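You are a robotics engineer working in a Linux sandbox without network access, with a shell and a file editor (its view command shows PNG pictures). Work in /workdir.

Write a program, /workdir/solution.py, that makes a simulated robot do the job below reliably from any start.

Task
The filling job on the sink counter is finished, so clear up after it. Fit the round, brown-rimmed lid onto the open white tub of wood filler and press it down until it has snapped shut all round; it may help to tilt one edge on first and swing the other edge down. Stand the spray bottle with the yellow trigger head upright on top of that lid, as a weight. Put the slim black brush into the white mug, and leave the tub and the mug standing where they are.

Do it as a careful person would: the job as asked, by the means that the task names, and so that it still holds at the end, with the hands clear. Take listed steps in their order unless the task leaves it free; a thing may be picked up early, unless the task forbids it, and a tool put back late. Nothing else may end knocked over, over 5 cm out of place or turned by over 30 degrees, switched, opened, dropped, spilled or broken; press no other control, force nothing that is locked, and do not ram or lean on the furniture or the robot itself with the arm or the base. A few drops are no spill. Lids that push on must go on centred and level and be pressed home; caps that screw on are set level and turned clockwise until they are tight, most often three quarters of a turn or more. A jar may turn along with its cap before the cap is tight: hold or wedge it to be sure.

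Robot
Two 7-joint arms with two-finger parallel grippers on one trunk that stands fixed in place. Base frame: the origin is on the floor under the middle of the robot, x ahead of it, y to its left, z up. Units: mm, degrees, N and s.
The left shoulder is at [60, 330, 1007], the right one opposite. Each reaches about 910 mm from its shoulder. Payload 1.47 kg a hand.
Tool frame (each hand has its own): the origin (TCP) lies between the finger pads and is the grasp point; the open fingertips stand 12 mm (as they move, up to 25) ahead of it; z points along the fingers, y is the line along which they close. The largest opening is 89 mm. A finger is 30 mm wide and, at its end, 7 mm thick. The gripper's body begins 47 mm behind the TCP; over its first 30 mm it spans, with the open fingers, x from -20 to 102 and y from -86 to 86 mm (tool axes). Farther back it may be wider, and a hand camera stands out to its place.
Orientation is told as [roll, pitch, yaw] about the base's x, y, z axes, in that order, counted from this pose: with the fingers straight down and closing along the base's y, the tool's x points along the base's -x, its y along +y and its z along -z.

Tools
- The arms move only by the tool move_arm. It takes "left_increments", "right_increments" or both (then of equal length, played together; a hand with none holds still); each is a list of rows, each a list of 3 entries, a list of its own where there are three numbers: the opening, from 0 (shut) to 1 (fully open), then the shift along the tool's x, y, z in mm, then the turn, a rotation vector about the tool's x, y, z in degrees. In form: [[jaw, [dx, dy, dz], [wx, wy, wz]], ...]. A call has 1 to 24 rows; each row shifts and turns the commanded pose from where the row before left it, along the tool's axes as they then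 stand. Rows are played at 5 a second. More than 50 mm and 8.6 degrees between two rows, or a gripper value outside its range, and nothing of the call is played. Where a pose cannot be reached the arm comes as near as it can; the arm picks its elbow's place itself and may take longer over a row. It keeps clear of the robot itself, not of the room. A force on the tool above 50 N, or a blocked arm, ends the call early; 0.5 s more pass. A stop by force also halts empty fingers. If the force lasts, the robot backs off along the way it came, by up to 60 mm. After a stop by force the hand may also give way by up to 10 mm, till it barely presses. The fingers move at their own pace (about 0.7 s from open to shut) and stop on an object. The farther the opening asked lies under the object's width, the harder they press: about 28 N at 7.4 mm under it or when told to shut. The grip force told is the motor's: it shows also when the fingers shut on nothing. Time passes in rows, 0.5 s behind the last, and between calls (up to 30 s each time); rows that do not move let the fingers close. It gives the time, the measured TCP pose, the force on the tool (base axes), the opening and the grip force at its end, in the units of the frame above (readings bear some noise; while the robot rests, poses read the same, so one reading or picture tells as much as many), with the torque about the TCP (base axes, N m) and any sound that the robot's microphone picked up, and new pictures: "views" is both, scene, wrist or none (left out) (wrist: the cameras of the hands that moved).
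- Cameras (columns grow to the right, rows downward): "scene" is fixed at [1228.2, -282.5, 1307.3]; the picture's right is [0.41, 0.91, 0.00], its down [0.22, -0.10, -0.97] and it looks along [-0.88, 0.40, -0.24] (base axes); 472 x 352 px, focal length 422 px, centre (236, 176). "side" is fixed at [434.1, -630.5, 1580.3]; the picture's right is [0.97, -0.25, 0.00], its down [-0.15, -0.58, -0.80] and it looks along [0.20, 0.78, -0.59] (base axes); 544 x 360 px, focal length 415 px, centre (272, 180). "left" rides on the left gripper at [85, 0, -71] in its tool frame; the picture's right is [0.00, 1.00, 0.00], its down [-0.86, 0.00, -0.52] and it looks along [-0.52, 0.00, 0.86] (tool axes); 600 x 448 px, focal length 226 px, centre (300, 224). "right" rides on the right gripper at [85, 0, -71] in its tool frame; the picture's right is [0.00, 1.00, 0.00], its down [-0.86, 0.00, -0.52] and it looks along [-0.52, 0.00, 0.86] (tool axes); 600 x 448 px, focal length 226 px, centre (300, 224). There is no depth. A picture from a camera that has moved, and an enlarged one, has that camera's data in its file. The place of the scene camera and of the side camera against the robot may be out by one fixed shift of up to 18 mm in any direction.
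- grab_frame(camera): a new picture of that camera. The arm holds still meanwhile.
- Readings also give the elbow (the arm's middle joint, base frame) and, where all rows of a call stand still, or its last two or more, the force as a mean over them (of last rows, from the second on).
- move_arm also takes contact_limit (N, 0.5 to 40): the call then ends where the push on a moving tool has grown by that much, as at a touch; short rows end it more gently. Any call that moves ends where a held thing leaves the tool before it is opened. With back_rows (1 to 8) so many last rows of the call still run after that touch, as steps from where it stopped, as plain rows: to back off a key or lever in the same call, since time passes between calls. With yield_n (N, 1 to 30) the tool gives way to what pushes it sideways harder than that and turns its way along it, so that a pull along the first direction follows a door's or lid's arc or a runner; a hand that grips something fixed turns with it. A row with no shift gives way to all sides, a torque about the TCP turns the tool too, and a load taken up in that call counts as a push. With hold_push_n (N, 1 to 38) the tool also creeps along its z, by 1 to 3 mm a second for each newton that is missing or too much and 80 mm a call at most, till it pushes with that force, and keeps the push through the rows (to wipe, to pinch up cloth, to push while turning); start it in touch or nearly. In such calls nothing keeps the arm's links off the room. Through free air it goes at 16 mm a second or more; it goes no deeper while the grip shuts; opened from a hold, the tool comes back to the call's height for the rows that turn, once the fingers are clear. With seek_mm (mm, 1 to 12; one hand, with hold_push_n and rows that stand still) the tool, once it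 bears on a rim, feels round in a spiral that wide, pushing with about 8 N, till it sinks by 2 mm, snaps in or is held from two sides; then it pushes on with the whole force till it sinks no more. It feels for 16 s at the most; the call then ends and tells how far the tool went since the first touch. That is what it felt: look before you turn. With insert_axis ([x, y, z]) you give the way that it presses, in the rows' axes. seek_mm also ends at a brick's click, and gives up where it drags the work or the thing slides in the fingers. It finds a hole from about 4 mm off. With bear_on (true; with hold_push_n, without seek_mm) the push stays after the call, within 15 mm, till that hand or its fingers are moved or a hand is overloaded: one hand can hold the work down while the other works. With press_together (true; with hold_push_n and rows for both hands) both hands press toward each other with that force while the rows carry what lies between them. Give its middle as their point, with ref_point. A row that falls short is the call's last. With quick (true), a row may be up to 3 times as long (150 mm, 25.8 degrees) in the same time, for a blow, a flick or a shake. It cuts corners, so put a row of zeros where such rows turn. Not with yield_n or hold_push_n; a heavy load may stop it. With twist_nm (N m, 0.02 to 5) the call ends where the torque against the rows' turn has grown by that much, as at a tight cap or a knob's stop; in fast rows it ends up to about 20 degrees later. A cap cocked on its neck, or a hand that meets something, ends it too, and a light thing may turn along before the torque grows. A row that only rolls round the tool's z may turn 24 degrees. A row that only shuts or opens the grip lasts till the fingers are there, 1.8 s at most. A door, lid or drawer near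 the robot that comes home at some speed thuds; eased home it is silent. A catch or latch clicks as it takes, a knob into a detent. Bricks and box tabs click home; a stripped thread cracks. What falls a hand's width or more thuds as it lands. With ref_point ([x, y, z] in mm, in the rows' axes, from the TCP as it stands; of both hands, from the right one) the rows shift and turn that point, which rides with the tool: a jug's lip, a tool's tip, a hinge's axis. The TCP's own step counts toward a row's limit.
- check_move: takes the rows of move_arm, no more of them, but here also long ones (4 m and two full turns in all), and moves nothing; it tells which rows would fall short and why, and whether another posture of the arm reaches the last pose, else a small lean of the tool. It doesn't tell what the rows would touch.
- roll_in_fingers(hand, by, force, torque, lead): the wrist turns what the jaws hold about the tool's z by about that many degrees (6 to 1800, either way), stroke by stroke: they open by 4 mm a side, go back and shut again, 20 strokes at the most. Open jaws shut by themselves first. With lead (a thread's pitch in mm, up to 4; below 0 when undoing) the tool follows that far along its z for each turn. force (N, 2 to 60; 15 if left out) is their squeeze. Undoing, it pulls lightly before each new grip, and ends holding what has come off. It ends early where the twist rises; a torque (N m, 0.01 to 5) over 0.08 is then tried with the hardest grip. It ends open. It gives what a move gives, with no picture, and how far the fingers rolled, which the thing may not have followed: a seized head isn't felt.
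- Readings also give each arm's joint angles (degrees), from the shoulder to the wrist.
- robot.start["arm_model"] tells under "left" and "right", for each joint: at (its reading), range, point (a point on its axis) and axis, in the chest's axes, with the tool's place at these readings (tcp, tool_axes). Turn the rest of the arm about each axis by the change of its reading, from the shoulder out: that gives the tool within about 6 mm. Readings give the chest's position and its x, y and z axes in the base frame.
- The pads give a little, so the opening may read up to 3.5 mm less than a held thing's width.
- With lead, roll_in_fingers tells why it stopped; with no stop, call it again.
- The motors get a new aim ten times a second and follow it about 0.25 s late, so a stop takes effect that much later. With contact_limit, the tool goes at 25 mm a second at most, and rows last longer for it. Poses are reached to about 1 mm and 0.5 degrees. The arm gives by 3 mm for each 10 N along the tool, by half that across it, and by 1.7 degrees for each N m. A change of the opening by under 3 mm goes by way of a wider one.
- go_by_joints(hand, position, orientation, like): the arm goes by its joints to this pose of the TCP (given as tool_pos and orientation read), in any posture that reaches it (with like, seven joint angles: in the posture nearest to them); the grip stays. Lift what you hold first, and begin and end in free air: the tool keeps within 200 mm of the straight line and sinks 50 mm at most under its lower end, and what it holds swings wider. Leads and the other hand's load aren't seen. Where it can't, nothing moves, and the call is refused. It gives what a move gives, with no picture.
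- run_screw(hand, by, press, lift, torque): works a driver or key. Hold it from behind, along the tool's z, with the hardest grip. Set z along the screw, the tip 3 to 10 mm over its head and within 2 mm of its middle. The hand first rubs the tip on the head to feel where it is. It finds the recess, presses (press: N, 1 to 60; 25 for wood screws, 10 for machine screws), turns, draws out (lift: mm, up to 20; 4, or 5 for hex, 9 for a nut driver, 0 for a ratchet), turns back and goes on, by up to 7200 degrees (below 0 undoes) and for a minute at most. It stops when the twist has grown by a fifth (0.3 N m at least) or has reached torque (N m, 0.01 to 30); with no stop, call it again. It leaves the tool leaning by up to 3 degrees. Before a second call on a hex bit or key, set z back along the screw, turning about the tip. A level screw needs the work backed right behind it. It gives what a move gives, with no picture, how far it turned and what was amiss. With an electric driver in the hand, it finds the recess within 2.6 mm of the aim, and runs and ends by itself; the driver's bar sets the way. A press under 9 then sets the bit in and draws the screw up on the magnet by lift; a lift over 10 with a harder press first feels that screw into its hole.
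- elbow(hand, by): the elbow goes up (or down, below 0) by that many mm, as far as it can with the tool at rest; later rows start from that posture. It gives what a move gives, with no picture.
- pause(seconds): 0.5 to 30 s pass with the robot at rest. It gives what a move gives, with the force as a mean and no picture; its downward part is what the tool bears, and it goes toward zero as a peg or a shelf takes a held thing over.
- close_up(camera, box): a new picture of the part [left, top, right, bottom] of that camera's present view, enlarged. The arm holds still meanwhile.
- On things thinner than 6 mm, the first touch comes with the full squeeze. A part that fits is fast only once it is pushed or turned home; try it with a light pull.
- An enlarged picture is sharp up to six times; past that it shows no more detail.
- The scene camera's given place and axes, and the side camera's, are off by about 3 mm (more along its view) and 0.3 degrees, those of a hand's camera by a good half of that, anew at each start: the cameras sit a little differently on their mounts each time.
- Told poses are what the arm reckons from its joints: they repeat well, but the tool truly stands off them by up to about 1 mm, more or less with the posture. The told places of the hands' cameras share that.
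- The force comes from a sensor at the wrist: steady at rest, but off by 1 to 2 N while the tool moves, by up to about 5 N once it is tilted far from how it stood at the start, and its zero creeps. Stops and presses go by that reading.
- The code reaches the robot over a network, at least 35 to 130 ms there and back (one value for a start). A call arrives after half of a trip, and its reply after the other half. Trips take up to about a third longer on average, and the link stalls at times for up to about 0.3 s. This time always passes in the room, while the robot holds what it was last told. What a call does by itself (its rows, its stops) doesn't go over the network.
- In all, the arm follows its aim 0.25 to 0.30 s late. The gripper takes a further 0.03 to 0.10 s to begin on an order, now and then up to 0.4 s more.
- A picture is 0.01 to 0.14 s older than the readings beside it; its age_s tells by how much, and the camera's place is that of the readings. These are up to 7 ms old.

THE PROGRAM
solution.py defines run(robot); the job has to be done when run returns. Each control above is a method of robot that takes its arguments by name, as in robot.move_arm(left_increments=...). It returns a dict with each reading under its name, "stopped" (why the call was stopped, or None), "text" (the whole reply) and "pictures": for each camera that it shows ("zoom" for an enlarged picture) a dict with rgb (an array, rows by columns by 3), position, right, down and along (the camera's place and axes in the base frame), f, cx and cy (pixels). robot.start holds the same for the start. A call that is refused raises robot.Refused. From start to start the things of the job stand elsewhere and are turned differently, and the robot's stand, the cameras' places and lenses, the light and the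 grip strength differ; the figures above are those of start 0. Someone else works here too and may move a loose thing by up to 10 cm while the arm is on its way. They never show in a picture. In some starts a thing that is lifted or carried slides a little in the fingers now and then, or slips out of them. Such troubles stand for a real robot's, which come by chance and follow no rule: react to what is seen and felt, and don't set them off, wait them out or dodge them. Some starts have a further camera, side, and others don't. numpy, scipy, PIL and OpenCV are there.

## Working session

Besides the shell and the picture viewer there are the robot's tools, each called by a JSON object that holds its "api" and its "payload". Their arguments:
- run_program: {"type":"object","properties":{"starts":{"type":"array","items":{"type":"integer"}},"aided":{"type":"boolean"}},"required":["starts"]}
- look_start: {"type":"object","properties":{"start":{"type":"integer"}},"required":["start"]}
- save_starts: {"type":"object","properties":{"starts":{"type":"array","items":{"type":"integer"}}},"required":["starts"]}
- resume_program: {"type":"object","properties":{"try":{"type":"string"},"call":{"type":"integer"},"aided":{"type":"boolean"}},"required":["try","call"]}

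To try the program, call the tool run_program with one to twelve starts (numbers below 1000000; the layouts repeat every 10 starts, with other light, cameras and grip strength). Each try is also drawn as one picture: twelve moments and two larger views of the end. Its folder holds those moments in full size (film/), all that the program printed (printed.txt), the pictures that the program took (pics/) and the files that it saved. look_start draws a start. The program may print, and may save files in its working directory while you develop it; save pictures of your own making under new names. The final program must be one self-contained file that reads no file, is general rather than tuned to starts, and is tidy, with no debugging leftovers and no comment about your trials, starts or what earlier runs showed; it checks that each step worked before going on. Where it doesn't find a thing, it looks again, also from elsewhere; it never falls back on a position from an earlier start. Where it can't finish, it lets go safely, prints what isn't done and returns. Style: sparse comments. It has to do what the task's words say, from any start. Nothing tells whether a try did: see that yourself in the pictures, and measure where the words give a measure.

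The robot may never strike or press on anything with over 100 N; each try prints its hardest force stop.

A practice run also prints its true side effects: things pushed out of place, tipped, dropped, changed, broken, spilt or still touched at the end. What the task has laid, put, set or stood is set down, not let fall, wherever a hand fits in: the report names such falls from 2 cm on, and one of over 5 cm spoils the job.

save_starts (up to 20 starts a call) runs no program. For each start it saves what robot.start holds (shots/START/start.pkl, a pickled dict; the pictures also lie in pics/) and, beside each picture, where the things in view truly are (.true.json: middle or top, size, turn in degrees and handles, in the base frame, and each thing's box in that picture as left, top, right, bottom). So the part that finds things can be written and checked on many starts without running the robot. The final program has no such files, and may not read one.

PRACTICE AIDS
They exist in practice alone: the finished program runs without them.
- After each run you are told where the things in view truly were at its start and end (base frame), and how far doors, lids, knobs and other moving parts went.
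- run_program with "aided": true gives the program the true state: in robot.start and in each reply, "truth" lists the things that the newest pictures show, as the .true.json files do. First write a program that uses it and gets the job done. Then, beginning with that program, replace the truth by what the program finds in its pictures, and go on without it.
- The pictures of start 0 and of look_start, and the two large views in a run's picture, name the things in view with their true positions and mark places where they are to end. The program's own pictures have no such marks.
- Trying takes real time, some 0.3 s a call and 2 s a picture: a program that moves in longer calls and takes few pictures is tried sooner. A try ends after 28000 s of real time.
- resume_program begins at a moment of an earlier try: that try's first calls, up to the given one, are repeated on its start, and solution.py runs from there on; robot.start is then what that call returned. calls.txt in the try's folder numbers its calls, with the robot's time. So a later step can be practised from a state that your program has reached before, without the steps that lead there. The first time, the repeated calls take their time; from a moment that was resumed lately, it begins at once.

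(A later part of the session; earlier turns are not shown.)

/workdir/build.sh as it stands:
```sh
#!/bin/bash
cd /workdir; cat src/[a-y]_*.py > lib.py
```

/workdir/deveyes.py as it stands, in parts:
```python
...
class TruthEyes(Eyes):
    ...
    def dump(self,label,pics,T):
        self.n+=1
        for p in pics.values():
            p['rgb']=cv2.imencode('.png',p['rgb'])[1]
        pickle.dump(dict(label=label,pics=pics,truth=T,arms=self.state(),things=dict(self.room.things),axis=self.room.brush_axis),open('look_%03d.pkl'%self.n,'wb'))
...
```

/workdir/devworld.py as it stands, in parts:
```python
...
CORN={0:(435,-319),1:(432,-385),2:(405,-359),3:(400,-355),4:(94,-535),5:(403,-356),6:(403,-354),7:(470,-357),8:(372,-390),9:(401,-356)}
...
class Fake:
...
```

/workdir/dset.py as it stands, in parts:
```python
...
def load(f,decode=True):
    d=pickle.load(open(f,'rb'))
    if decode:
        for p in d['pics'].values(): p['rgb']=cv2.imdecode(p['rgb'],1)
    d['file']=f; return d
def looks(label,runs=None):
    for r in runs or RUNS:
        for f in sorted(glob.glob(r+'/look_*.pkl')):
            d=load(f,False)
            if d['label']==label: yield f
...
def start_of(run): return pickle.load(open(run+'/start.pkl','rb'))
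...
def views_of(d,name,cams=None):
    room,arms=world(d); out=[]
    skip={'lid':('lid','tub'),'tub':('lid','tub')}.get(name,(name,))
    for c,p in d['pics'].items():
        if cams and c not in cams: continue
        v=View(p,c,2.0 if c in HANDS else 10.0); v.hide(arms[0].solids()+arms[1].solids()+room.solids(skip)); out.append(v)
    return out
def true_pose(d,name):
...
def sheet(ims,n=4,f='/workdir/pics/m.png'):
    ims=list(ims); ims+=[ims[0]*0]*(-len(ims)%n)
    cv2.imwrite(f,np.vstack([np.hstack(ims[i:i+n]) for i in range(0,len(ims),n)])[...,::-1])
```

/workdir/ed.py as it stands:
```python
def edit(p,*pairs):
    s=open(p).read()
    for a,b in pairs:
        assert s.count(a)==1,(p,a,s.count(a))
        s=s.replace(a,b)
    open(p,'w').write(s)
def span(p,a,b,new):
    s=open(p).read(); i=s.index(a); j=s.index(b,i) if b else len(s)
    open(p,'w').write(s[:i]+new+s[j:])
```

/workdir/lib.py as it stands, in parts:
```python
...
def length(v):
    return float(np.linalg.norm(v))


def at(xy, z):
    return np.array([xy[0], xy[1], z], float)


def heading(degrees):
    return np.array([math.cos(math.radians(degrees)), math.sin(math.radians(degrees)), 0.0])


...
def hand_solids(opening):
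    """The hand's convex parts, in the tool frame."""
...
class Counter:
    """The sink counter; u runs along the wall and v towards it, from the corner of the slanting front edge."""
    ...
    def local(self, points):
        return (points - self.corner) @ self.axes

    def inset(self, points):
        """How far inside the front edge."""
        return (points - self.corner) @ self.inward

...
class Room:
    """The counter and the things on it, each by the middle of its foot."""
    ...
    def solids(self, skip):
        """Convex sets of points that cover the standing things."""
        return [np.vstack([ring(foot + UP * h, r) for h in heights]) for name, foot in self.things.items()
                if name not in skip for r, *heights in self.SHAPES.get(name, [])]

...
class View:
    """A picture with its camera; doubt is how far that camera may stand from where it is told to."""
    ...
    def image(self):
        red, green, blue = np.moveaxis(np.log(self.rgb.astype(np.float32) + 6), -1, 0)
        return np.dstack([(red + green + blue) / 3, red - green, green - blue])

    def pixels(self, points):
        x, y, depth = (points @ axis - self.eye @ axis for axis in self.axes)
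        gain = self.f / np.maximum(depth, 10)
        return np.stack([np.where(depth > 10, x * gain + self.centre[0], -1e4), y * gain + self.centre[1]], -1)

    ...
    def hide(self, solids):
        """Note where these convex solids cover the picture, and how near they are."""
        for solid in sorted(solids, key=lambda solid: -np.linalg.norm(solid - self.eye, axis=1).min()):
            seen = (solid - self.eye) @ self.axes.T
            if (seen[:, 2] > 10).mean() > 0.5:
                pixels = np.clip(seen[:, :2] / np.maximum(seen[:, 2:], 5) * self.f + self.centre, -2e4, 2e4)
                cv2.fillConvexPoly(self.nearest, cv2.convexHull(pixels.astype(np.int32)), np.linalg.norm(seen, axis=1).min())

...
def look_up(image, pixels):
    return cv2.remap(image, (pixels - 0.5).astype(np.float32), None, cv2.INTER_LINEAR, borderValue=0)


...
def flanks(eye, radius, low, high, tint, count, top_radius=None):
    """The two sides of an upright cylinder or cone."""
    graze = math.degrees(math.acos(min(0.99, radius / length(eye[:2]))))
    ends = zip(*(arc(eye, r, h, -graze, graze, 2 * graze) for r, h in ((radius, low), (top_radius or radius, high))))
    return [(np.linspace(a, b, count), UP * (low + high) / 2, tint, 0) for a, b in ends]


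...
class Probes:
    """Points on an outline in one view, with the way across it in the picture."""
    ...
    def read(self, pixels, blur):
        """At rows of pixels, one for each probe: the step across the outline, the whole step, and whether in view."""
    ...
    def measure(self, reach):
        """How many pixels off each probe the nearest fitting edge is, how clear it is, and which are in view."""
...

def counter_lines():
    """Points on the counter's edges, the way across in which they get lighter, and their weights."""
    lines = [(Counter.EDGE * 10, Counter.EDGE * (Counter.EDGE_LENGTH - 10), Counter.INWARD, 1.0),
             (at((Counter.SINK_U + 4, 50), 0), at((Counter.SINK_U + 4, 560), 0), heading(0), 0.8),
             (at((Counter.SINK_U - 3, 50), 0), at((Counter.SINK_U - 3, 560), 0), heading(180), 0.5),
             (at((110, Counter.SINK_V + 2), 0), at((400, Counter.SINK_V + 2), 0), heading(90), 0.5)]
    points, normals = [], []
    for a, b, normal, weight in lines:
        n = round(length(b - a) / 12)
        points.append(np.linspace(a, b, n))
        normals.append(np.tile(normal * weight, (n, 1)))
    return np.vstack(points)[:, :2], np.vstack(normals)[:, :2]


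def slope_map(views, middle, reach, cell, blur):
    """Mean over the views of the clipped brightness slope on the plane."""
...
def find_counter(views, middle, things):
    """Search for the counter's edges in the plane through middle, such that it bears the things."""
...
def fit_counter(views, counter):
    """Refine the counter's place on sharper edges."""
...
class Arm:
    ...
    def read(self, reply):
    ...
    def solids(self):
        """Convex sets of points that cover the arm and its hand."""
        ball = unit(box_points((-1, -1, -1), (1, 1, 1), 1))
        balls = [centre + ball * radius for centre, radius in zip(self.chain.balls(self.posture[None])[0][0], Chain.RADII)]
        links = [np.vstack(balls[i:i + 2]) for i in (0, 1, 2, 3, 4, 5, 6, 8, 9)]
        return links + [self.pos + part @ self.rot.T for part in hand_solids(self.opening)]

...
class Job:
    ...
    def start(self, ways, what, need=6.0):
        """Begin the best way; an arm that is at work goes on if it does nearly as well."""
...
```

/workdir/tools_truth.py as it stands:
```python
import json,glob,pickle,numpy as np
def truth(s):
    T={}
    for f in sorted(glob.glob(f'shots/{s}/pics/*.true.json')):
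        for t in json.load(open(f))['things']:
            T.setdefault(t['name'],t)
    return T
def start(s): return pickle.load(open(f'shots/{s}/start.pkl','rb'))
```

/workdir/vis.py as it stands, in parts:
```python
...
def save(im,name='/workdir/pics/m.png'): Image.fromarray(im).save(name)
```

View /workdir/pics/m.png

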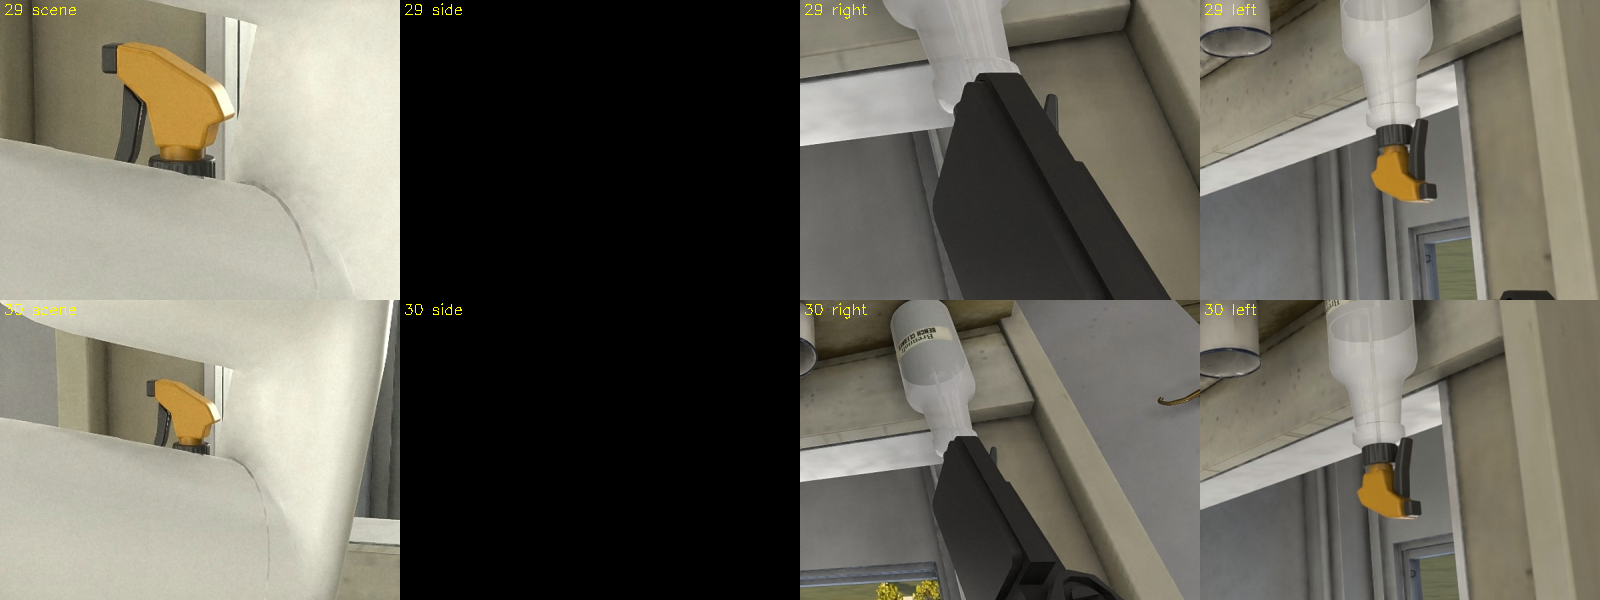

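```bash
cd /workdir; python - <<'P'
import glob,re,numpy as np,os
from devworld import *
rows=[]
for r in sorted(glob.glob('/workdir/runs/0[2-7]*')):
    if not os.path.exists(r+'/log.txt'): continue
    L=open(r+'/log.txt').read(); m=re.findall(r'counter \[\s*(\S+)\s+(\S+)\s+(\S+)\s*\] (\S+)',L)
    if not m: continue
    k=int(r.split('start')[1])%10; c=np.array(m[-1],float); e=c[:2]-CORN[k]
    rows.append((length(e),r[14:],'NO SIDE' in L,e.round(1),c[3]))
print(len(rows),np.percentile([r[0] for r in rows],[50,90,97]))
for r in sorted(rows,key=lambda r:-r[0])[:8]: print(r)
P
head -8 runs/072_start124/log.txt; ls runs/072_start124/pics | head -24; cat t_counter.py | head -40; cat t_surv.py
```

```text
87 [ 5.  11.  16.4]
(47.400421939050304, '053_start74', True, array([-37.8, -28.6]), np.float64(-90.2))
(46.220017308521236, '072_start124', True, array([-37. , -27.7]), np.float64(-90.2))
(16.731407591712067, '036_start41', False, array([15.5,  6.3]), np.float64(-45.3))
(16.090991268408576, '053_start69', False, array([ 8.6, 13.6]), np.float64(-44.9))
(14.012137595670414, '072_start129', True, array([ 9.5, 10.3]), np.float64(-45.2))
(13.46291201783626, '072_start127', False, array([ 7. , 11.5]), np.float64(-45.9))
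(11.851160280748898, '052_start68', False, array([ 6.2, 10.1]), np.float64(-45.5))
(11.690166808048552, '072_start121', False, array([11.5, -2.1]), np.float64(-45.4))
>> NO SIDE
survey lid (array([ 259.1, -558.8,  945.1]), 2.81, array([-0.9,  0.2, -0.2]))
survey tub (array([ 420.3, -568.6,  945.1]), 2.67, array([0.3, 0.4, 0.1]))
survey mug (array([ 560.4, -509.1,  945.1]), 2.62, array([ 0.4, -0.1,  0.1]))
survey bottle (array([ 616. , -320.4,  945.1]), 1.61, array([ 1. , -0.4,  0.1]))
offsets {'scene': array([-2.6,  1.8,  0. ])}
counter [  56.8 -563.   945.1] -90.2
  49s #22 L1 tub 16 [ 419.6 -568.4  945.1] moved 1 merit 1.45 sc60/94 ri84/100 le88/100 err [-0.4  0.6  0.1] 0.1s
000_left.json
000_left.png
000_right.json
000_right.png
000_scene.json
000_scene.png
000_side.json
000_side.png
003_right.json
003_right.png
004_left.json
004_left.png
008_right.json
008_right.png
009_left.json
009_left.png
022_right.json
022_right.png
023_left.json
023_left.png
024_zoom.json
024_zoom.png
025_zoom.json
025_zoom.png
from lib import *
from tools_truth import *
import time,vis
ims=[]
for s in range(20):
    S=start(s); T=truth(s); t=time.time()
    views=[View(p,c in HANDS) for c,p in S['pictures'].items() if c!='side']
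    th=[at(T[n]['centre'],945) for n in ('lid','wood filler tub','spray bottle of green cleaner')]
    c,sc=find_counter(views,th[0],th[:1]); t1=time.time()
    c2,sc2=fit_counter([v for v in views if v.on_hand],c)
    print(s,c.corner,c.degrees,round(sc,2),c2.corner.round(1),round(c2.degrees,2),round(sc2,2),'lid',c2.local(th[0]).round(0),c2.inset(th[0]).round(1),round(t1-t,1),round(time.time()-t1,1))
    if s in (0,4,3,6):
        v=[v for v in views if v.on_hand][0]; im=v.picture['rgb'].copy(); im[v.free==0]//=2; im[v.free==0,2]+=80
        P,N=counter_lines()
        for p in v.pixels(c2.corner+np.c_[P,np.zeros(len(P))]@c2.axes.T): cv2.circle(im,tuple(int(x) for x in p),1,(255,0,0),-1)
        ims.append(im)
vis.save(np.vstack([np.hstack(ims[:2]),np.hstack(ims[2:])]))
from dset import *
import time,sys
class Rob:
    def __init__(s,start): s.start=start
def eyes_of(run):
    ds=[load(f) for lab in ('start','survey') for f in looks(lab,[run])]
    room,arms=world(ds[0]); room.things.clear()
    E=Eyes(Rob({'pictures':ds[0]['pics']}),room,arms); T=dict(ds[0]['truth'])
    for d in ds[1:]:
        _,ar=world(d); E.arms={a.hand:a for a in ar}; T.update(d['truth'])
        for c,p in d['pics'].items():
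            if c in HANDS or d is ds[-1]: E.overview.append(E.view(c,p))
    return E,T
if __name__=='__main__':
  for run in RUNS:
    if '023' not in run: continue
    E,T=eyes_of(run); t0=time.time(); ok=E.survey(); R,_=make(Fake(start_of(run)),T)
    print(run,ok,'%.0fs'%(time.time()-t0))
    for k,s in E.log.items(): print('   ',k,s and (s.foot-R.things[k],round(s.merit,2),' '.join('%d/%d'%(a*100,b*100) for b,a in s.shares)))
    if ok: print('    counter',E.room.counter.corner,E.room.counter.degrees,R.counter.corner,R.counter.degrees,E.offsets)
```

```bash
cd /workdir; cat runs/072_start124/pics/003_right.json; head -12 runs/072_start124/calls.txt | cut -c1-260; cat > t_cnt.py <<'P'
from dset import *
import json,sys,re,time
def overview(run,upto=None,side=False):
    S=start_of(run); out=[]; d=load(sorted(glob.glob(run+'/look_*.pkl'))[0],False)
    room=Room(); room.things.update({k:v for k,v in d['things'].items() if k!='brush'})
    arms=[Arm(Fake(S),room,h) for h in HANDS]
    for f in sorted(glob.glob(run+'/pics/*.json')):
        n,cam=os.path.basename(f)[:-5].split('_')
        if cam=='zoom': break
        if cam=='side' and not side: continue
        p=json.load(open(f)); p['rgb']=cv2.imread(f[:-5]+'.png')[...,::-1].copy()
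        v=View(p,cam,2.0 if cam in HANDS else 10.0); solids=[]
        if n=='000': solids=arms[0].solids()+arms[1].solids()
        else:
            R=v.axes.T@CAMERA_AXES; pos=v.eye-R@CAMERA_PLACE; solids=[pos+q@R.T for q in hand_solids(89)]
        v.hide(solids+room.solids(())); v.eye=v.eye-d['offsets'].get(cam,0); v.n=int(n); out.append(v)
    return out,room,d
if __name__=='__main__':
    run=glob.glob('/workdir/runs/'+sys.argv[1])[0]; vs,room,d=overview(run); k=int(run.split('start')[1])%10
    c=find_counter(vs[:-2],room.things['lid'],list(room.things.values())); print(c.corner,c.degrees)
    c2=find_counter(vs,room.things['lid'],list(room.things.values())); print(c2.corner,c2.degrees)
    bad=Counter(*d['counter']); good=Counter(at(CORN[k],945),bad.degrees); P,N=counter_lines(); ims=[]
    for v in vs:
        im=v.rgb.copy()
        for cc,col in ((bad,(255,0,0)),(good,(0,255,0))):
            for p in v.pixels(cc.corner+np.c_[P,np.zeros(len(P))]@cc.axes.T): cv2.circle(im,tuple(int(x) for x in p),1,col,-1)
        ims.append(cv2.resize(im,(600,448)))
    sheet(ims,3)
P
OMP_NUM_THREADS=1 python t_cnt.py 072_start124
```

```text
{"position": [66.8, -608.1, 1356.5], "right": [0.6393, 0.7235, -0.2605], "down": [0.5258, -0.164, 0.8347], "along": [0.5612, -0.6706, -0.4853], "f": 225.7, "cx": 300.0, "cy": 224.0, "age_s": 0.047}1 2.3 s move_arm
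2 4.3 s move_arm
3 4.5 s grab_frame
4 4.6 s grab_frame
5 6.8 s move_arm
6 9.2 s move_arm
7 9.3 s grab_frame
8 9.5 s grab_frame
9 36.5 s go_by_joints
10 38.2 s go_by_joints
11 40.0 s go_by_joints
12 41.8 s go_by_joints
[  49.1 -568.8  945.1] -90.0
[  54.1 -568.8  945.1] -90.0
```

View /workdir/pics/m.png

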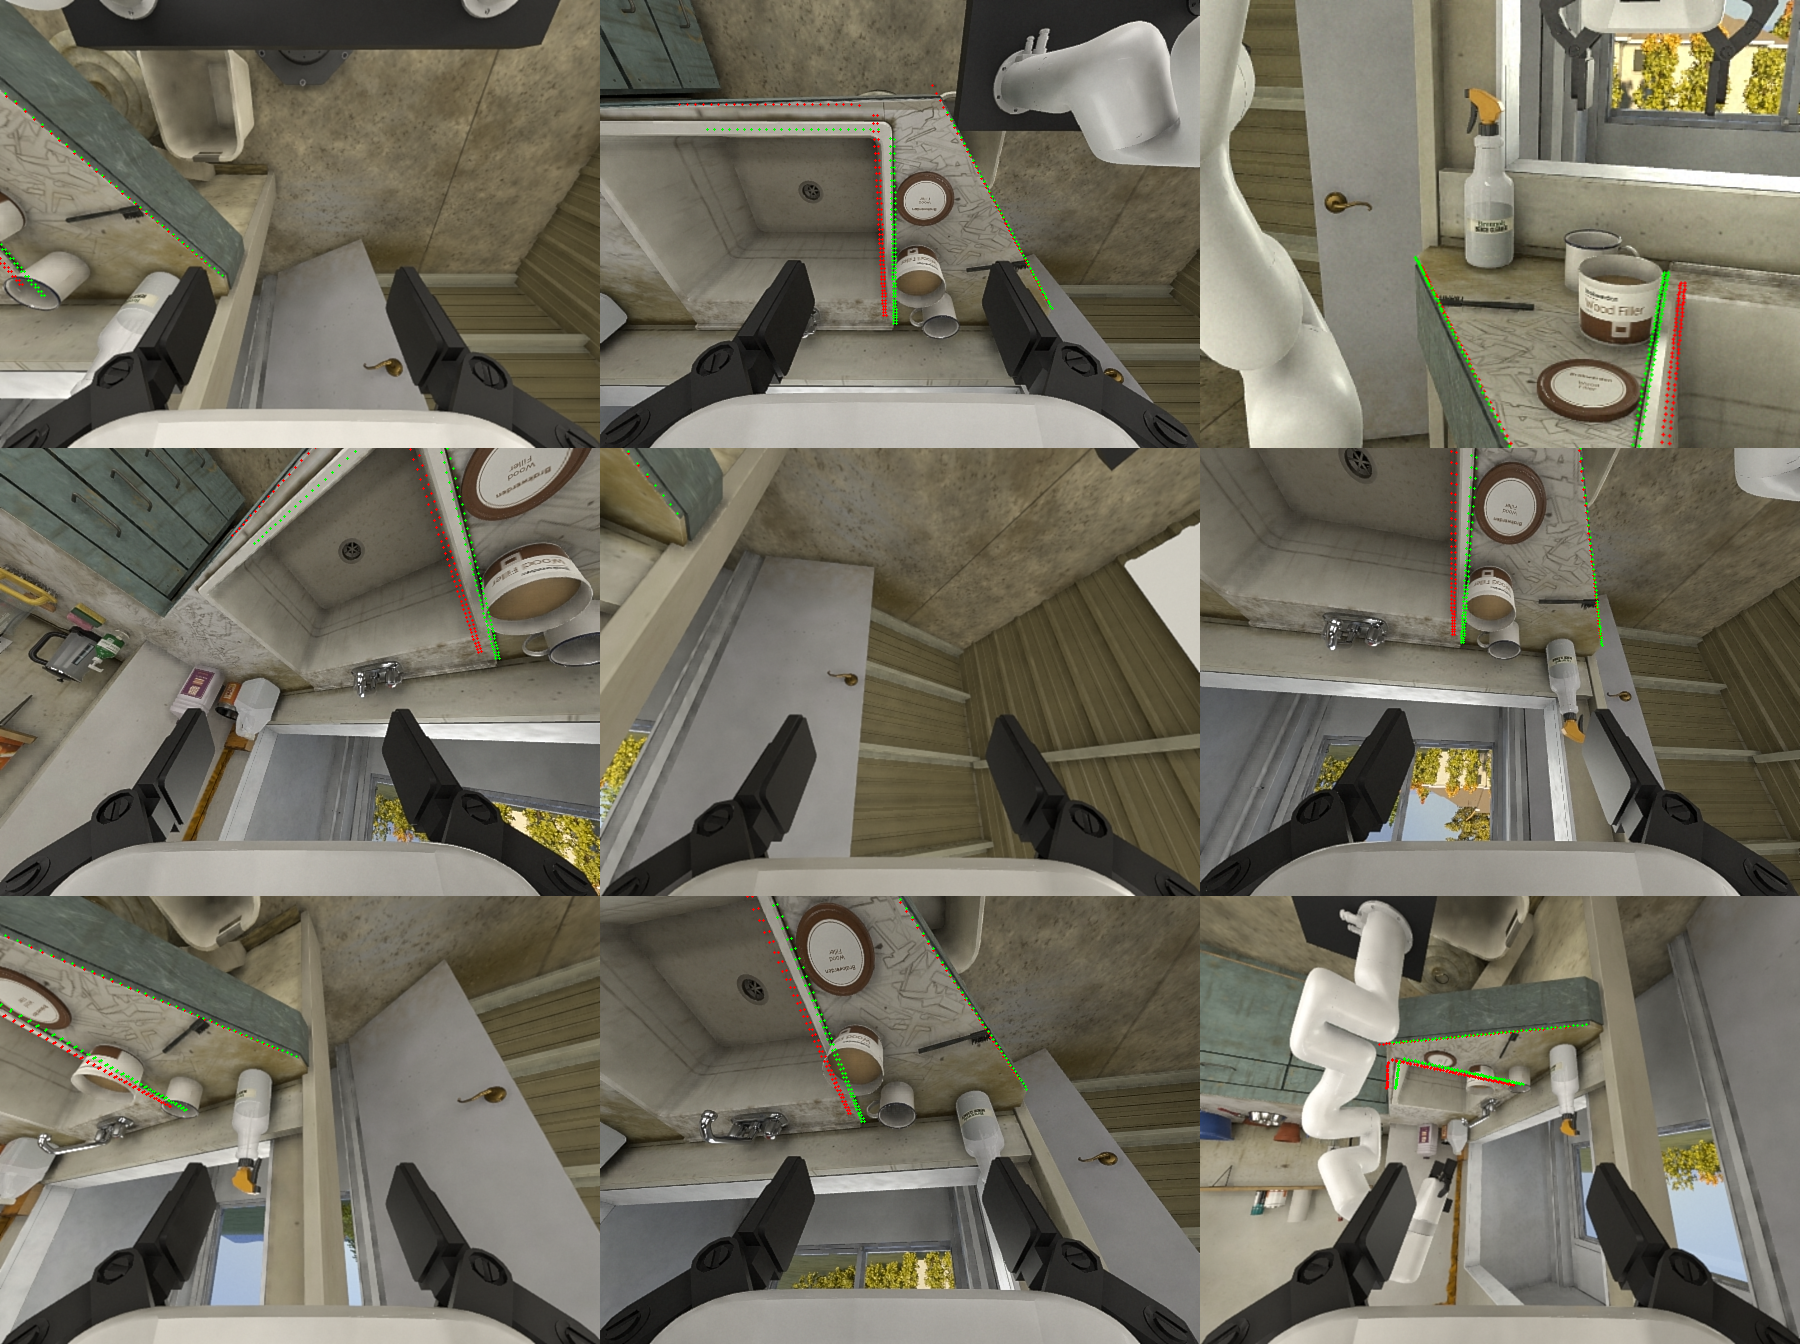

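```bash
cd /workdir; cat > t_cnt2.py <<'P'
from t_cnt import *
runs=[r for r in sorted(glob.glob('/workdir/runs/0[4-7]*')) if os.path.exists(r+'/pics/000_scene.png') and os.path.exists(r+'/start.pkl') and glob.glob(r+'/look_*.pkl') and 'survey lid' in open(r+'/log.txt').read()]
print(len(runs)); pickle.dump(runs,open('/tmp/cnt_runs.pkl','wb'))
U,V=np.meshgrid(np.arange(-420,520,1.5),np.arange(-60,680,1.5),indexing='ij'); tot=0; cnt=0; B=0
for run in runs[::2]:
    vs,room,d=overview(run); c=Counter(*d['counter']); k=int(run.split('start')[1])%10
    if length(c.corner[:2]-CORN[k])>25: continue
    P=c.corner+np.stack([U,V,0*U],-1)@c.axes.T
    for v in vs:
        sm=cv2.GaussianBlur(v.image[...,0],(0,0),0.6); f=look_up(np.dstack([sm,v.nearest]),v.pixels(P)); seen=(f[...,1]>np.linalg.norm(P-v.eye,axis=2))
        seen=cv2.erode(seen.astype(np.float32),np.ones((15,15)))
        sl=np.dstack(np.gradient(cv2.GaussianBlur(f[...,0],(0,0),4/1.5)))*4/1.5; sl/=np.linalg.norm(sl,axis=2,keepdims=True)+.06
        tot=tot+sl*seen[...,None]; cnt=cnt+seen; B=B+f[...,0]*seen
m=tot/(cnt[...,None]+1); B=B/(cnt+1e-3); np.save('/tmp/cnt_mean.npy',m)
im=np.hstack([np.clip((B-3.3)/2.2*255,0,255).T[::-1],np.clip(128+m[...,0]*200,0,255).T[::-1],np.clip(128+m[...,1]*200,0,255).T[::-1]]).astype(np.uint8)
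cv2.imwrite('/workdir/pics/m.png',im)
u=U[:,0]; v=V[0]; R=lambda a:np.round(a*100).astype(int).tolist()
s=(u>70)&(u<135); print('du',u[s][::2].tolist(),R(m[s][:,(v>60)&(v<400),0].mean(1)[::2]))
s=(v>-16)&(v<75); print('dv front',v[s][::2].tolist(),R(m[(u>120)&(u<400)][:,s,1].mean(0)[::2]))
s=(v>535)&(v<625); print('dv wall',v[s][::2].tolist(),R(m[(u>-300)&(u<60)][:,s,1].mean(0)[::2]))
P
OMP_NUM_THREADS=1 python t_cnt2.py
```

```text
67
du [70.5, 73.5, 76.5, 79.5, 82.5, 85.5, 88.5, 91.5, 94.5, 97.5, 100.5, 103.5, 106.5, 109.5, 112.5, 115.5, 118.5, 121.5, 124.5, 127.5, 130.5, 133.5] [-22, -35, -44, -43, -20, 26, 53, 54, 45, 25, -10, -36, -48, -53, -50, -40, -26, -16, -9, -5, -2, 0]
dv front [-15.0, -12.0, -9.0, -6.0, -3.0, 0.0, 3.0, 6.0, 9.0, 12.0, 15.0, 18.0, 21.0, 24.0, 27.0, 30.0, 33.0, 36.0, 39.0, 42.0, 45.0, 48.0, 51.0, 54.0, 57.0, 60.0, 63.0, 66.0, 69.0, 72.0] [-2, 2, 8, 15, 25, 39, 51, 55, 50, 41, 28, 7, -16, -20, -10, 24, 50, 45, 29, 6, -19, -37, -47, -49, -47, -41, -32, -20, -9, -5]
dv wall [535.5, 538.5, 541.5, 544.5, 547.5, 550.5, 553.5, 556.5, 559.5, 562.5, 565.5, 568.5, 571.5, 574.5, 577.5, 580.5, 583.5, 586.5, 589.5, 592.5, 595.5, 598.5, 601.5, 604.5, 607.5, 610.5, 613.5, 616.5, 619.5, 622.5] [-19, -24, -32, -39, -45, -49, -50, -49, -44, -35, -22, -5, 16, 36, 49, 51, 48, 44, 38, 34, 32, 32, 34, 37, 40, 41, 40, 37, 34, 31]
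```

View /workdir/pics/m.png

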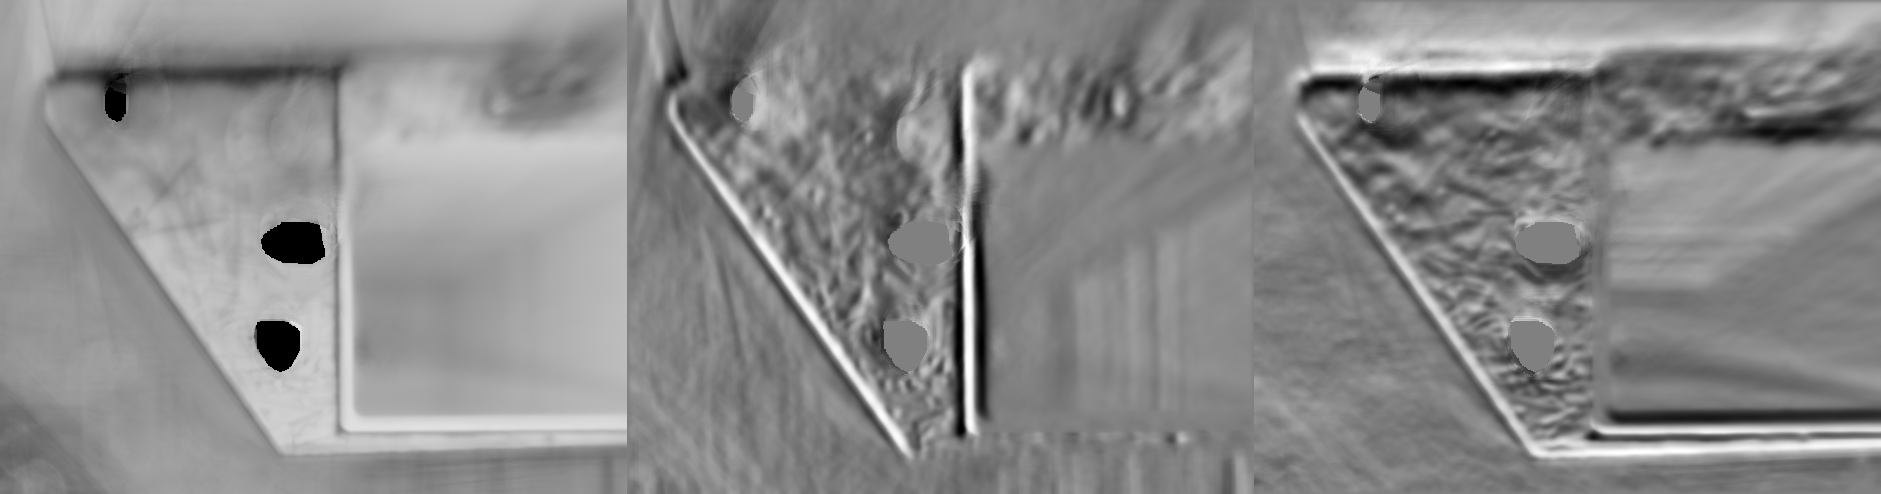

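```bash
cd /workdir; cp lib.py /tmp/lib_old.py; python - <<'P'
from ed import *
span('src/c_zcounter.py','def counter_lines():','    points, normals = [], []','''def counter_lines():
    """Points on the edges of the counter and the sink, and the way across in which they get lighter, times a weight."""
    u, v, wall = Counter.SINK_U, Counter.SINK_V, Counter.WALL_V
    lines = [(Counter.EDGE * 10, Counter.EDGE * (Counter.EDGE_LENGTH - 10), Counter.INWARD, 1.0)]
    lines += [(at((where, 50), 0), at((where, last), 0), heading(0), weight)
              for where, last, weight in ((u - 4, 560, -0.5), (u + 4, 560, 0.8), (u + 23, 400, -0.5))]
    lines += [(at((first, where), 0), at((last, where), 0), heading(90), weight) for where, first, last, weight
              in ((4, 20, 400, 0.5), (v + 2, 110, 400, 0.5), (v + 22, 110, 400, -0.5), (wall - 24, -330, 60, -0.4),
                  (wall + 1, -330, 60, 0.4))]
''')
P
sed -n 1,22p src/c_zcounter.py; ./build.sh
cat > t_cnt3.py <<'P'
from t_cnt import *
import importlib.util,lib
sp=importlib.util.spec_from_file_location('old','/tmp/lib_old.py'); old=importlib.util.module_from_spec(sp); sp.loader.exec_module(old)
runs=pickle.load(open('/tmp/cnt_runs.pkl','rb'))[int(sys.argv[1])::2]
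def margin(mod,vs,c):
    P,N=mod.counter_lines(); sl=slope_map(vs,c.corner,900,5.,5.); out=[]
    for s in np.arange(-100,101,5):
        p=P@c.axes[:2,:2].T+c.edge[:2]*s; i=np.round(p/5).astype(int)+180
        out.append(np.sum(sl[i[:,0],i[:,1]]*(N@c.axes[:2,:2].T)))
    out=np.array(out); near=np.abs(np.arange(-100,101,5))<18; return round(float(out[near].max()/out[~near].max()),2)
for run in runs:
    vs,room,d=overview(run); k=int(run.split('start')[1])%10; th=list(room.things.values()); lid=room.things['lid']
    c0=lib.find_counter(vs[:-2],lid,th); c=lib.fit_counter(vs,c0); co=old.fit_counter(vs,old.Counter(c.corner,c.degrees))
    print(run[14:],(c0.corner[:2]-CORN[k]).round(),(c.corner[:2]-CORN[k]).round(),round(c.degrees,1),'d inset %.1f %.1f along %.1f'%(c.inset(lid)-co.inset(lid),c.inset(lid+c.edge*200)-co.inset(lid+c.edge*200),(c.corner-co.corner)@c.edge),'margin old',margin(old,vs[:-2],c),'new',margin(lib,vs[:-2],c),flush=True)
P
export OMP_NUM_THREADS=1; (timeout 560 python t_cnt3.py 0 > o1.txt 2>&1 &  timeout 560 python t_cnt3.py 1 > o2.txt 2>&1; wait); cat o1.txt o2.txt
```

```text
def counter_lines():
    """Points on the edges of the counter and the sink, and the way across in which they get lighter, times a weight."""
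    u, v, wall = Counter.SINK_U, Counter.SINK_V, Counter.WALL_V
    lines = [(Counter.EDGE * 10, Counter.EDGE * (Counter.EDGE_LENGTH - 10), Counter.INWARD, 1.0)]
    lines += [(at((where, 50), 0), at((where, last), 0), heading(0), weight)
              for where, last, weight in ((u - 4, 560, -0.5), (u + 4, 560, 0.8), (u + 23, 400, -0.5))]
    lines += [(at((first, where), 0), at((last, where), 0), heading(90), weight) for where, first, last, weight
              in ((4, 20, 400, 0.5), (v + 2, 110, 400, 0.5), (v + 22, 110, 400, -0.5), (wall - 24, -330, 60, -0.4),
                  (wall + 1, -330, 60, 0.4))]
    points, normals = [], []
    for a, b, normal, weight in lines:
        n = round(length(b - a) / 12)
        points.append(np.linspace(a, b, n))
        normals.append(np.tile(normal * weight, (n, 1)))
    return np.vstack(points)[:, :2], np.vstack(normals)[:, :2]


def slope_map(views, middle, reach, cell, blur):
    """Mean over the views of the clipped brightness slope on the plane."""
    total, count = 0.0, 0.5
045_start101 [7. 0.] [ 7. -0.] -45.4 d inset 0.3 1.1 along -3.4 margin old 1.51 new 2.43
045_start56 [ 5. -1.] [ 4. -2.] -45.6 d inset -0.3 -0.3 along 0.5 margin old 1.36 new 2.14
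045_start58 [-2. -3.] [-6.  0.] -45.2 d inset -0.2 -0.1 along -1.4 margin old 1.66 new 2.79
051_start101 [ 7. -0.] [ 7. -1.] -45.2 d inset 0.6 1.9 along -3.9 margin old 1.53 new 2.47
051_start56 [ 5. -1.] [ 4. -2.] -45.6 d inset -0.2 -0.2 along 0.4 margin old 1.37 new 2.13
051_start60 [2. 2.] [3. 4.] -45.6 d inset -0.5 0.2 along -1.2 margin old 1.1 new 2.12
051_start62 [0. 7.] [-3.  4.] -45.3 d inset -0.4 -0.3 along 0.4 margin old 1.89 new 2.76
051_start64 [-4.  2.] [0. 0.] -90.4 d inset 0.1 0.3 along -1.9 margin old 1.2 new 1.89
051_start66 [3. 0.] [2. 0.] -45.2 d inset -1.2 0.1 along -0.5 margin old 1.17 new 2.2
052_start68 [3. 8.] [5. 6.] -45.5 d inset 0.8 0.7 along -3.1 margin old 1.32 new 2.25
053_start105 [4. 1.] [3. 0.] -45.1 d inset -1.5 -0.7 along 0.4 margin old 1.4 new 2.24
053_start69 [-2.  8.] [1. 6.] -45.5 d inset -0.2 0.0 along -1.5 margin old 1.67 new 2.24
053_start71 [7. 3.] [ 4. -1.] -45.4 d inset -0.1 0.0 along 0.4 margin old 1.62 new 2.42
053_start73 [5. 6.] [6. 2.] -45.4 d inset -1.0 -0.2 along -0.3 margin old 1.33 new 2.38
053_start75 [6. 1.] [4. 1.] -45.5 d inset -0.3 0.0 along -0.1 margin old 1.2 new 2.19
053_start77 [5. 2.] [2. 3.] -45.2 d inset 1.3 3.2 along -6.7 margin old 1.24 new 1.97
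057_start78 [-1.  5.] [-6.  3.] -45.1 d inset -0.6 -0.2 along -1.1 margin old 1.38 new 2.34
057_start80 [5. 4.] [3. 2.] -44.8 d inset -2.1 -0.8 along -1.4 margin old 1.27 new 2.31
057_start82 [-2.  5.] [-3.  2.] -45.3 d inset -0.8 -0.4 along 0.1 margin old 1.56 new 2.34
057_start84 [-10.  -1.] [-6.  3.] -90.7 d inset 0.9 0.6 along -2.3 margin old 1.22 new 2.05
057_start86 [3. 0.] [3. 2.] -45.6 d inset -0.8 0.0 along -1.1 margin old 1.17 new 1.98
057_start88 [1. 4.] [-3. -1.] -45.1 d inset -2.2 -1.5 along 0.5 margin old 1.41 new 2.15
060_start84 [-10.  -1.] [-6.  3.] -90.7 d inset 1.4 1.0 along -3.2 margin old 1.23 new 2.1
061_start54 [-3. -1.] [ 2. -2.] -90.4 d inset 0.5 0.4 along -2.2 margin old 1.21 new 1.85
061_start91 [ 9. -3.] [ 8. -7.] -44.8 d inset -1.5 -0.9 along 0.1 margin old 1.88 new 2.57
061_start93 [6. 4.] [ 5. -0.] -45.3 d inset -1.2 -0.7 along 0.3 margin old 1.53 new 2.69
061_start95 [5. 0.] [2. 0.] -45.2 d inset -1.4 -1.0 along 0.5 margin old 1.37 new 2.24
061_start97 [8. 2.] [6. 1.] -44.9 d inset 0.9 3.3 along -4.0 margin old 1.16 new 1.96
061_start99 [6. 1.] [5. 1.] -45.1 d inset -1.0 -0.6 along 0.4 margin old 1.4 new 2.52
072_start121 [ 9. -6.] [11. -2.] -45.3 d inset -0.0 0.3 along -1.2 margin old 1.35 new 2.52
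072_start123 [ 6. -1.] [5. 1.] -45.7 d inset -3.0 -4.0 along 2.1 margin old 1.41 new 2.36
072_start125 [3. 3.] [-0.  3.] -45.3 d inset -0.7 -0.3 along -0.3 margin old 1.34 new 2.08
072_start127 [7. 5.] [ 7. 11.] -45.8 d inset 1.1 0.7 along -2.7 margin old 1.28 new 1.98
072_start129 [6. 1.] [4. 2.] -45.1 d inset 5.2 4.3 along -7.9 margin old 1.56 new 2.81
045_start105 [4. 1.] [3. 0.] -45.1 d inset -1.3 -0.7 along 0.4 margin old 1.43 new 2.26
045_start57 [ 7. -1.] [10.  0.] -45.2 d inset -2.2 -2.6 along 1.6 margin old 1.28 new 1.91
045_start59 [4. 1.] [2. 1.] -45.3 d inset -1.4 -0.8 along 0.2 margin old 1.64 new 2.74
051_start105 [4. 0.] [3. 0.] -45.0 d inset -1.6 -0.9 along 0.5 margin old 1.39 new 2.25
051_start59 [4. 6.] [2. 1.] -45.3 d inset -1.4 -0.7 along 0.1 margin old 1.63 new 2.75
051_start61 [9. 3.] [11. -1.] -45.5 d inset -0.0 0.7 along -2.2 margin old 1.62 new 2.21
051_start63 [4. 0.] [4. 2.] -45.6 d inset -3.5 -4.6 along 3.1 margin old 1.33 new 2.42
051_start65 [5. 3.] [ 3. -0.] -45.6 d inset -0.6 0.0 along -0.4 margin old 1.25 new 2.19
051_start67 [9. 2.] [6. 4.] -45.2 d inset -0.4 -0.2 along -0.7 margin old 1.46 new 2.28
053_start101 [7. 0.] [ 7. -1.] -45.2 d inset 0.5 1.7 along -3.8 margin old 1.52 new 2.47
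053_start56 [ 5. -1.] [ 4. -2.] -45.6 d inset -0.2 -0.1 along 0.3 margin old 1.38 new 2.15
053_start70 [4. 5.] [ 1. -1.] -45.4 d inset -1.1 -0.6 along 0.2 margin old 1.19 new 2.35
053_start72 [-2.  5.] [-4.  2.] -45.4 d inset -1.2 -0.6 along 0.1 margin old 1.64 new 2.55
053_start74 [-6. -5.] [-2. -2.] -90.2 d inset 1.2 0.6 along -4.7 margin old 1.01 new 1.86
053_start76 [3. 2.] [1. 3.] -45.7 d inset -0.6 0.2 along -1.3 margin old 1.3 new 1.99
055_start110 [3. 2.] [1. 1.] -45.2 d inset -1.1 -0.5 along 0.0 margin old 1.27 new 2.29
057_start79 [8. 0.] [7. 2.] -45.1 d inset -0.7 -0.4 along 0.5 margin old 1.94 new 2.87
057_start81 [10. -6.] [11. -6.] -45.3 d inset -0.7 0.1 along -0.4 margin old 1.57 new 2.59
057_start83 [5. 1.] [3. 2.] -45.4 d inset 0.9 2.4 along -3.2 margin old 1.5 new 2.3
057_start85 [3. 6.] [1. 1.] -45.3 d inset -1.1 -0.3 along -0.4 margin old 1.45 new 2.49
057_start87 [10. -0.] [6. 1.] -45.0 d inset -1.4 -1.4 along 1.1 margin old 1.39 new 2.19
057_start89 [5. 2.] [2. 2.] -45.3 d inset -0.9 -0.5 along 0.1 margin old 1.38 new 2.65
061_start34 [-5. -4.] [-1. -2.] -90.2 d inset 0.2 0.3 along -3.5 margin old 1.17 new 1.49
061_start90 [9. 1.] [ 9. -0.] -44.9 d inset -1.0 -0.5 along -0.3 margin old 1.22 new 2.09
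061_start92 [-3.  6.] [-3.  4.] -45.3 d inset -0.9 -0.6 along -0.3 margin old 1.63 new 2.57
061_start94 [1. 2.] [2. 3.] -90.4 d inset 0.9 0.6 along -3.0 margin old 1.25 new 1.98
061_start96 [3. 2.] [2. 2.] -45.1 d inset -0.7 0.0 along -1.4 margin old 1.31 new 2.07
061_start98 [-4.  2.] [-3. -1.] -45.3 d inset -0.7 -0.4 along -0.3 margin old 1.4 new 2.02
072_start120 [6. 2.] [5. 1.] -45.0 d inset -0.1 1.0 along -2.5 margin old 1.2 new 2.13
072_start122 [5. 7.] [-1.  5.] -45.4 d inset -1.0 -0.6 along 0.3 margin old 1.58 new 2.35
072_start124 [-5. -4.] [2. 0.] -90.2 d inset 0.3 0.4 along -2.7 margin old 0.9 new 1.57
072_start126 [2. 5.] [-1.  1.] -45.6 d inset -0.8 -0.1 along -0.9 margin old 1.25 new 2.08
072_start128 [-0. -2.] [-6. -1.] -45.4 d inset -0.4 -0.3 along 0.4 margin old 1.65 new 2.52
```

```bash
cd /workdir; cat > t_cnt4.py <<'P'
from t_cnt import *
import importlib.util,lib
def mod(p):
    sp=importlib.util.spec_from_file_location('m',p); m=importlib.util.module_from_spec(sp); sp.loader.exec_module(m); return m
old=mod('/tmp/lib_old.py'); w2=mod('/workdir/lib.py'); w3=mod('/workdir/lib.py')
def heavy(k):
    P,N=lib.counter_lines(); N=N.copy(); N[:50]*=k; return lambda:(P,N)
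w2.counter_lines=heavy(2.5); w3.counter_lines=heavy(6)
runs=pickle.load(open('/tmp/cnt_runs.pkl','rb')); runs=list({r.split('start')[1]:r for r in runs}.values())[int(sys.argv[1])::2]
out=[]
for run in runs:
    vs,room,d=overview(run); k=int(run.split('start')[1])%10; S=start_of(run); T={t['name']:t for t in S['truth']}
    if 'lid' not in T or NAMES['bottle'] not in T: continue
    lid,bot=(at(T[n]['centre'],945) for n in ('lid',NAMES['bottle']))
    c0=lib.Counter(at(CORN[k],room.things['lid'][2])+[3,2,0],-90.3 if k==4 else -45.3); row=[]
    for m in (old,lib,w2,w3):
        c=m.fit_counter(vs,m.Counter(c0.corner,c0.degrees)); row.append([c.inset(lid),c.inset(bot),*c.local(lid)[:2],c.degrees%45])
    out.append((run,row))
pickle.dump(out,open('/tmp/cnt4_%s.pkl'%sys.argv[1],'wb'))
P
export OMP_NUM_THREADS=1; (timeout 560 python t_cnt4.py 0 & timeout 560 python t_cnt4.py 1; wait); python - <<'P'
import pickle,numpy as np
np.set_printoptions(precision=1,suppress=True,linewidth=160)
o=pickle.load(open('/tmp/cnt4_0.pkl','rb'))+pickle.load(open('/tmp/cnt4_1.pkl','rb')); a=np.array([r for _,r in o]); a[...,4]=(a[...,4]+22)%45-22
print(len(a)); 
for i,n in enumerate(('old','new','x2.5','x6')): print(n,'mean',a[:,i].mean(0),'sd',a[:,i].std(0),'min',a[:,i].min(0),'max',a[:,i].max(0))
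for k in range(10):
    s=[int(r.split('start')[1])%10==k for r,_ in o]; print(k,a[s][:,:,0].mean(0),a[s][:,:,0].std(0),a[s][:,:,1].mean(0))
P
```

```text
59
old mean [102.4 108.8   7.5 166.9  -0.4] sd [22.6 22.8 22.2 13.4  0.2] min [ 63.8  68.2 -43.5 135.2  -1. ] max [125.6 132.4  30.1 179.9   0.1]
new mean [101.9 109.1   6.7 167.3  -0.3] sd [22.6 23.  22.  13.1  0.2] min [ 63.5  67.9 -44.  135.7  -0.8] max [124.4 133.1  27.9 178.8   0.2]
x2.5 mean [100.9 107.4   6.4 166.1  -0.4] sd [22.6 23.1 22.1 12.8  0.2] min [ 62.7  67.6 -44.3 135.4  -0.9] max [124.2 131.9  27.5 178.5   0.1]
x6 mean [100.2 106.5   6.2 165.1  -0.4] sd [22.5 22.7 22.1 12.5  0.2] min [ 62.2  67.4 -44.5 135.3  -0.8] max [123.8 130.1  27.4 178.    0.1]
0 [122.7 121.8 120.6 119.7] [2.7 2.5 2.9 2.7] [129.  129.6 127.  125.3]
1 [67.1 66.8 65.5 65.3] [2.9 2.9 3.1 3.2] [73.1 74.1 71.2 70.9]
2 [103.8 102.9 100.4  98.2] [1.  0.9 2.9 2.3] [109.7 109.6 105.5 103.7]
3 [66.1 64.6 63.7 62.8] [1.3 1.1 0.6 0.5] [71.5 70.3 69.3 69.2]
4 [114.  114.8 114.5 114.5] [1.7 2.2 1.6 1.6] [121.1 121.4 120.9 120.6]
5 [116.3 115.4 114.6 113.5] [1.9 1.7 1.3 0.9] [122.1 122.3 121.6 120.1]
6 [121.2 120.5 119.7 118.8] [1.7 1.5 1.3 1.4] [127.8 128.7 128.  126.9]
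7 [116.  115.7 114.4 114. ] [1.6 2.5 2.6 2.8] [123.3 123.4 120.6 119.6]
8 [118.6 118.  117.6 117. ] [3.9 3.4 3.2 3.2] [125.7 125.8 124.3 123.3]
9 [70.  70.2 69.6 69.5] [3.2 2.1 2.5 2.8] [77.1 77.7 76.3 76.1]
```

```bash
cd /workdir; cat > t_body.py <<'P'
from t_cnt import *
runs=pickle.load(open('/tmp/cnt_runs.pkl','rb')); runs=list({r.split('start')[1]:r for r in runs}.values())[::2]
cands={'low 10-90':(42,10,90,42),'up 110-145':(42,112,145,42),'neck 178-205':(25,178,205,22)}
acc={k:[] for k in list(cands)+['foot']}; ims=[]
for run in runs:
    S=start_of(run); T={t['name']:t for t in S['truth']}
    if NAMES['bottle'] not in T: continue
    foot=at(T[NAMES['bottle']]['centre'],945)
    for f in list(looks('bottle',[run]))[:3]:
        d=load(f); tp=true_pose(d,'bottle')
        if not tp or tp[1][2]>960: continue
        for v in views_of(d,'bottle'):
            v.eye=v.eye-d['offsets'].get(v.camera,0)
            for k in acc:
                out=(lambda e:[(arc(e,41,2,-70,70,14),arc(e,41,2,-70,70,14)+UP,'light',0)]) if k=='foot' else (lambda e,c=cands.get(k):flanks(e,c[0],c[1],c[2],'light',6,c[3]))
                pr=Probes(v,out,(tp[1],np.eye(3))); off,clear,seen=pr.measure(5)
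                if seen.mean()>.9:
                    h=len(off)//2; acc[k].append((v.camera,clear.mean(),np.median(off[:h])/pr.scale,np.median(off[h:])/pr.scale))
for k,a in acc.items():
    for cam in ('scene','side','right','left'):
        b=np.array([x[1:] for x in a if x[0]==cam])
        if len(b): print(k,cam,len(b),'clear',np.percentile(b[:,0],[10,50,90]).round(2).tolist(),'inward off',np.percentile(b[:,1:].mean(1),[10,50,90]).round(1).tolist())
P
OMP_NUM_THREADS=1 python t_body.py; python - <<'P'
import sys; sys.path.insert(0,'/workdir')
from t_cnt import *
ims=[]
for run in ('072_start120','072_start124','072_start127','072_start121'):
    vs,room,d=overview('/workdir/runs/'+run,side=True); foot=room.things['bottle']
    for v in [v for v in vs if v.n==0 and v.camera not in HANDS]+vs[-2:]:
        p=v.pixels(np.array([foot,foot+UP*297])); c=p.mean(0); h=max(30,length(p[1]-p[0])*.65)
        ims.append(cv2.resize(cv2.getRectSubPix(v.rgb,(int(2*h),int(2*h)),tuple(map(float,c))),(220,220),interpolation=cv2.INTER_CUBIC))
sheet(ims,8)
P
```

```text
low 10-90 left 1 clear [0.92, 0.92, 0.92] inward off [-0.3, -0.3, -0.3]
up 110-145 scene 1 clear [0.79, 0.79, 0.79] inward off [0.2, 0.2, 0.2]
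up 110-145 side 10 clear [0.92, 1.0, 1.0] inward off [-0.3, 0.0, 0.3]
up 110-145 right 40 clear [0.51, 0.9, 1.0] inward off [-0.1, 0.1, 0.4]
up 110-145 left 9 clear [0.63, 0.92, 1.0] inward off [-0.2, 0.2, 0.3]
neck 178-205 scene 85 clear [0.64, 0.92, 1.0] inward off [-1.4, 0.9, 1.2]
neck 178-205 side 56 clear [0.44, 0.87, 1.0] inward off [-1.7, -0.2, 0.9]
neck 178-205 right 85 clear [0.47, 0.62, 1.0] inward off [-1.1, 1.1, 2.9]
neck 178-205 left 90 clear [0.48, 0.69, 0.88] inward off [0.1, 1.0, 1.5]
```

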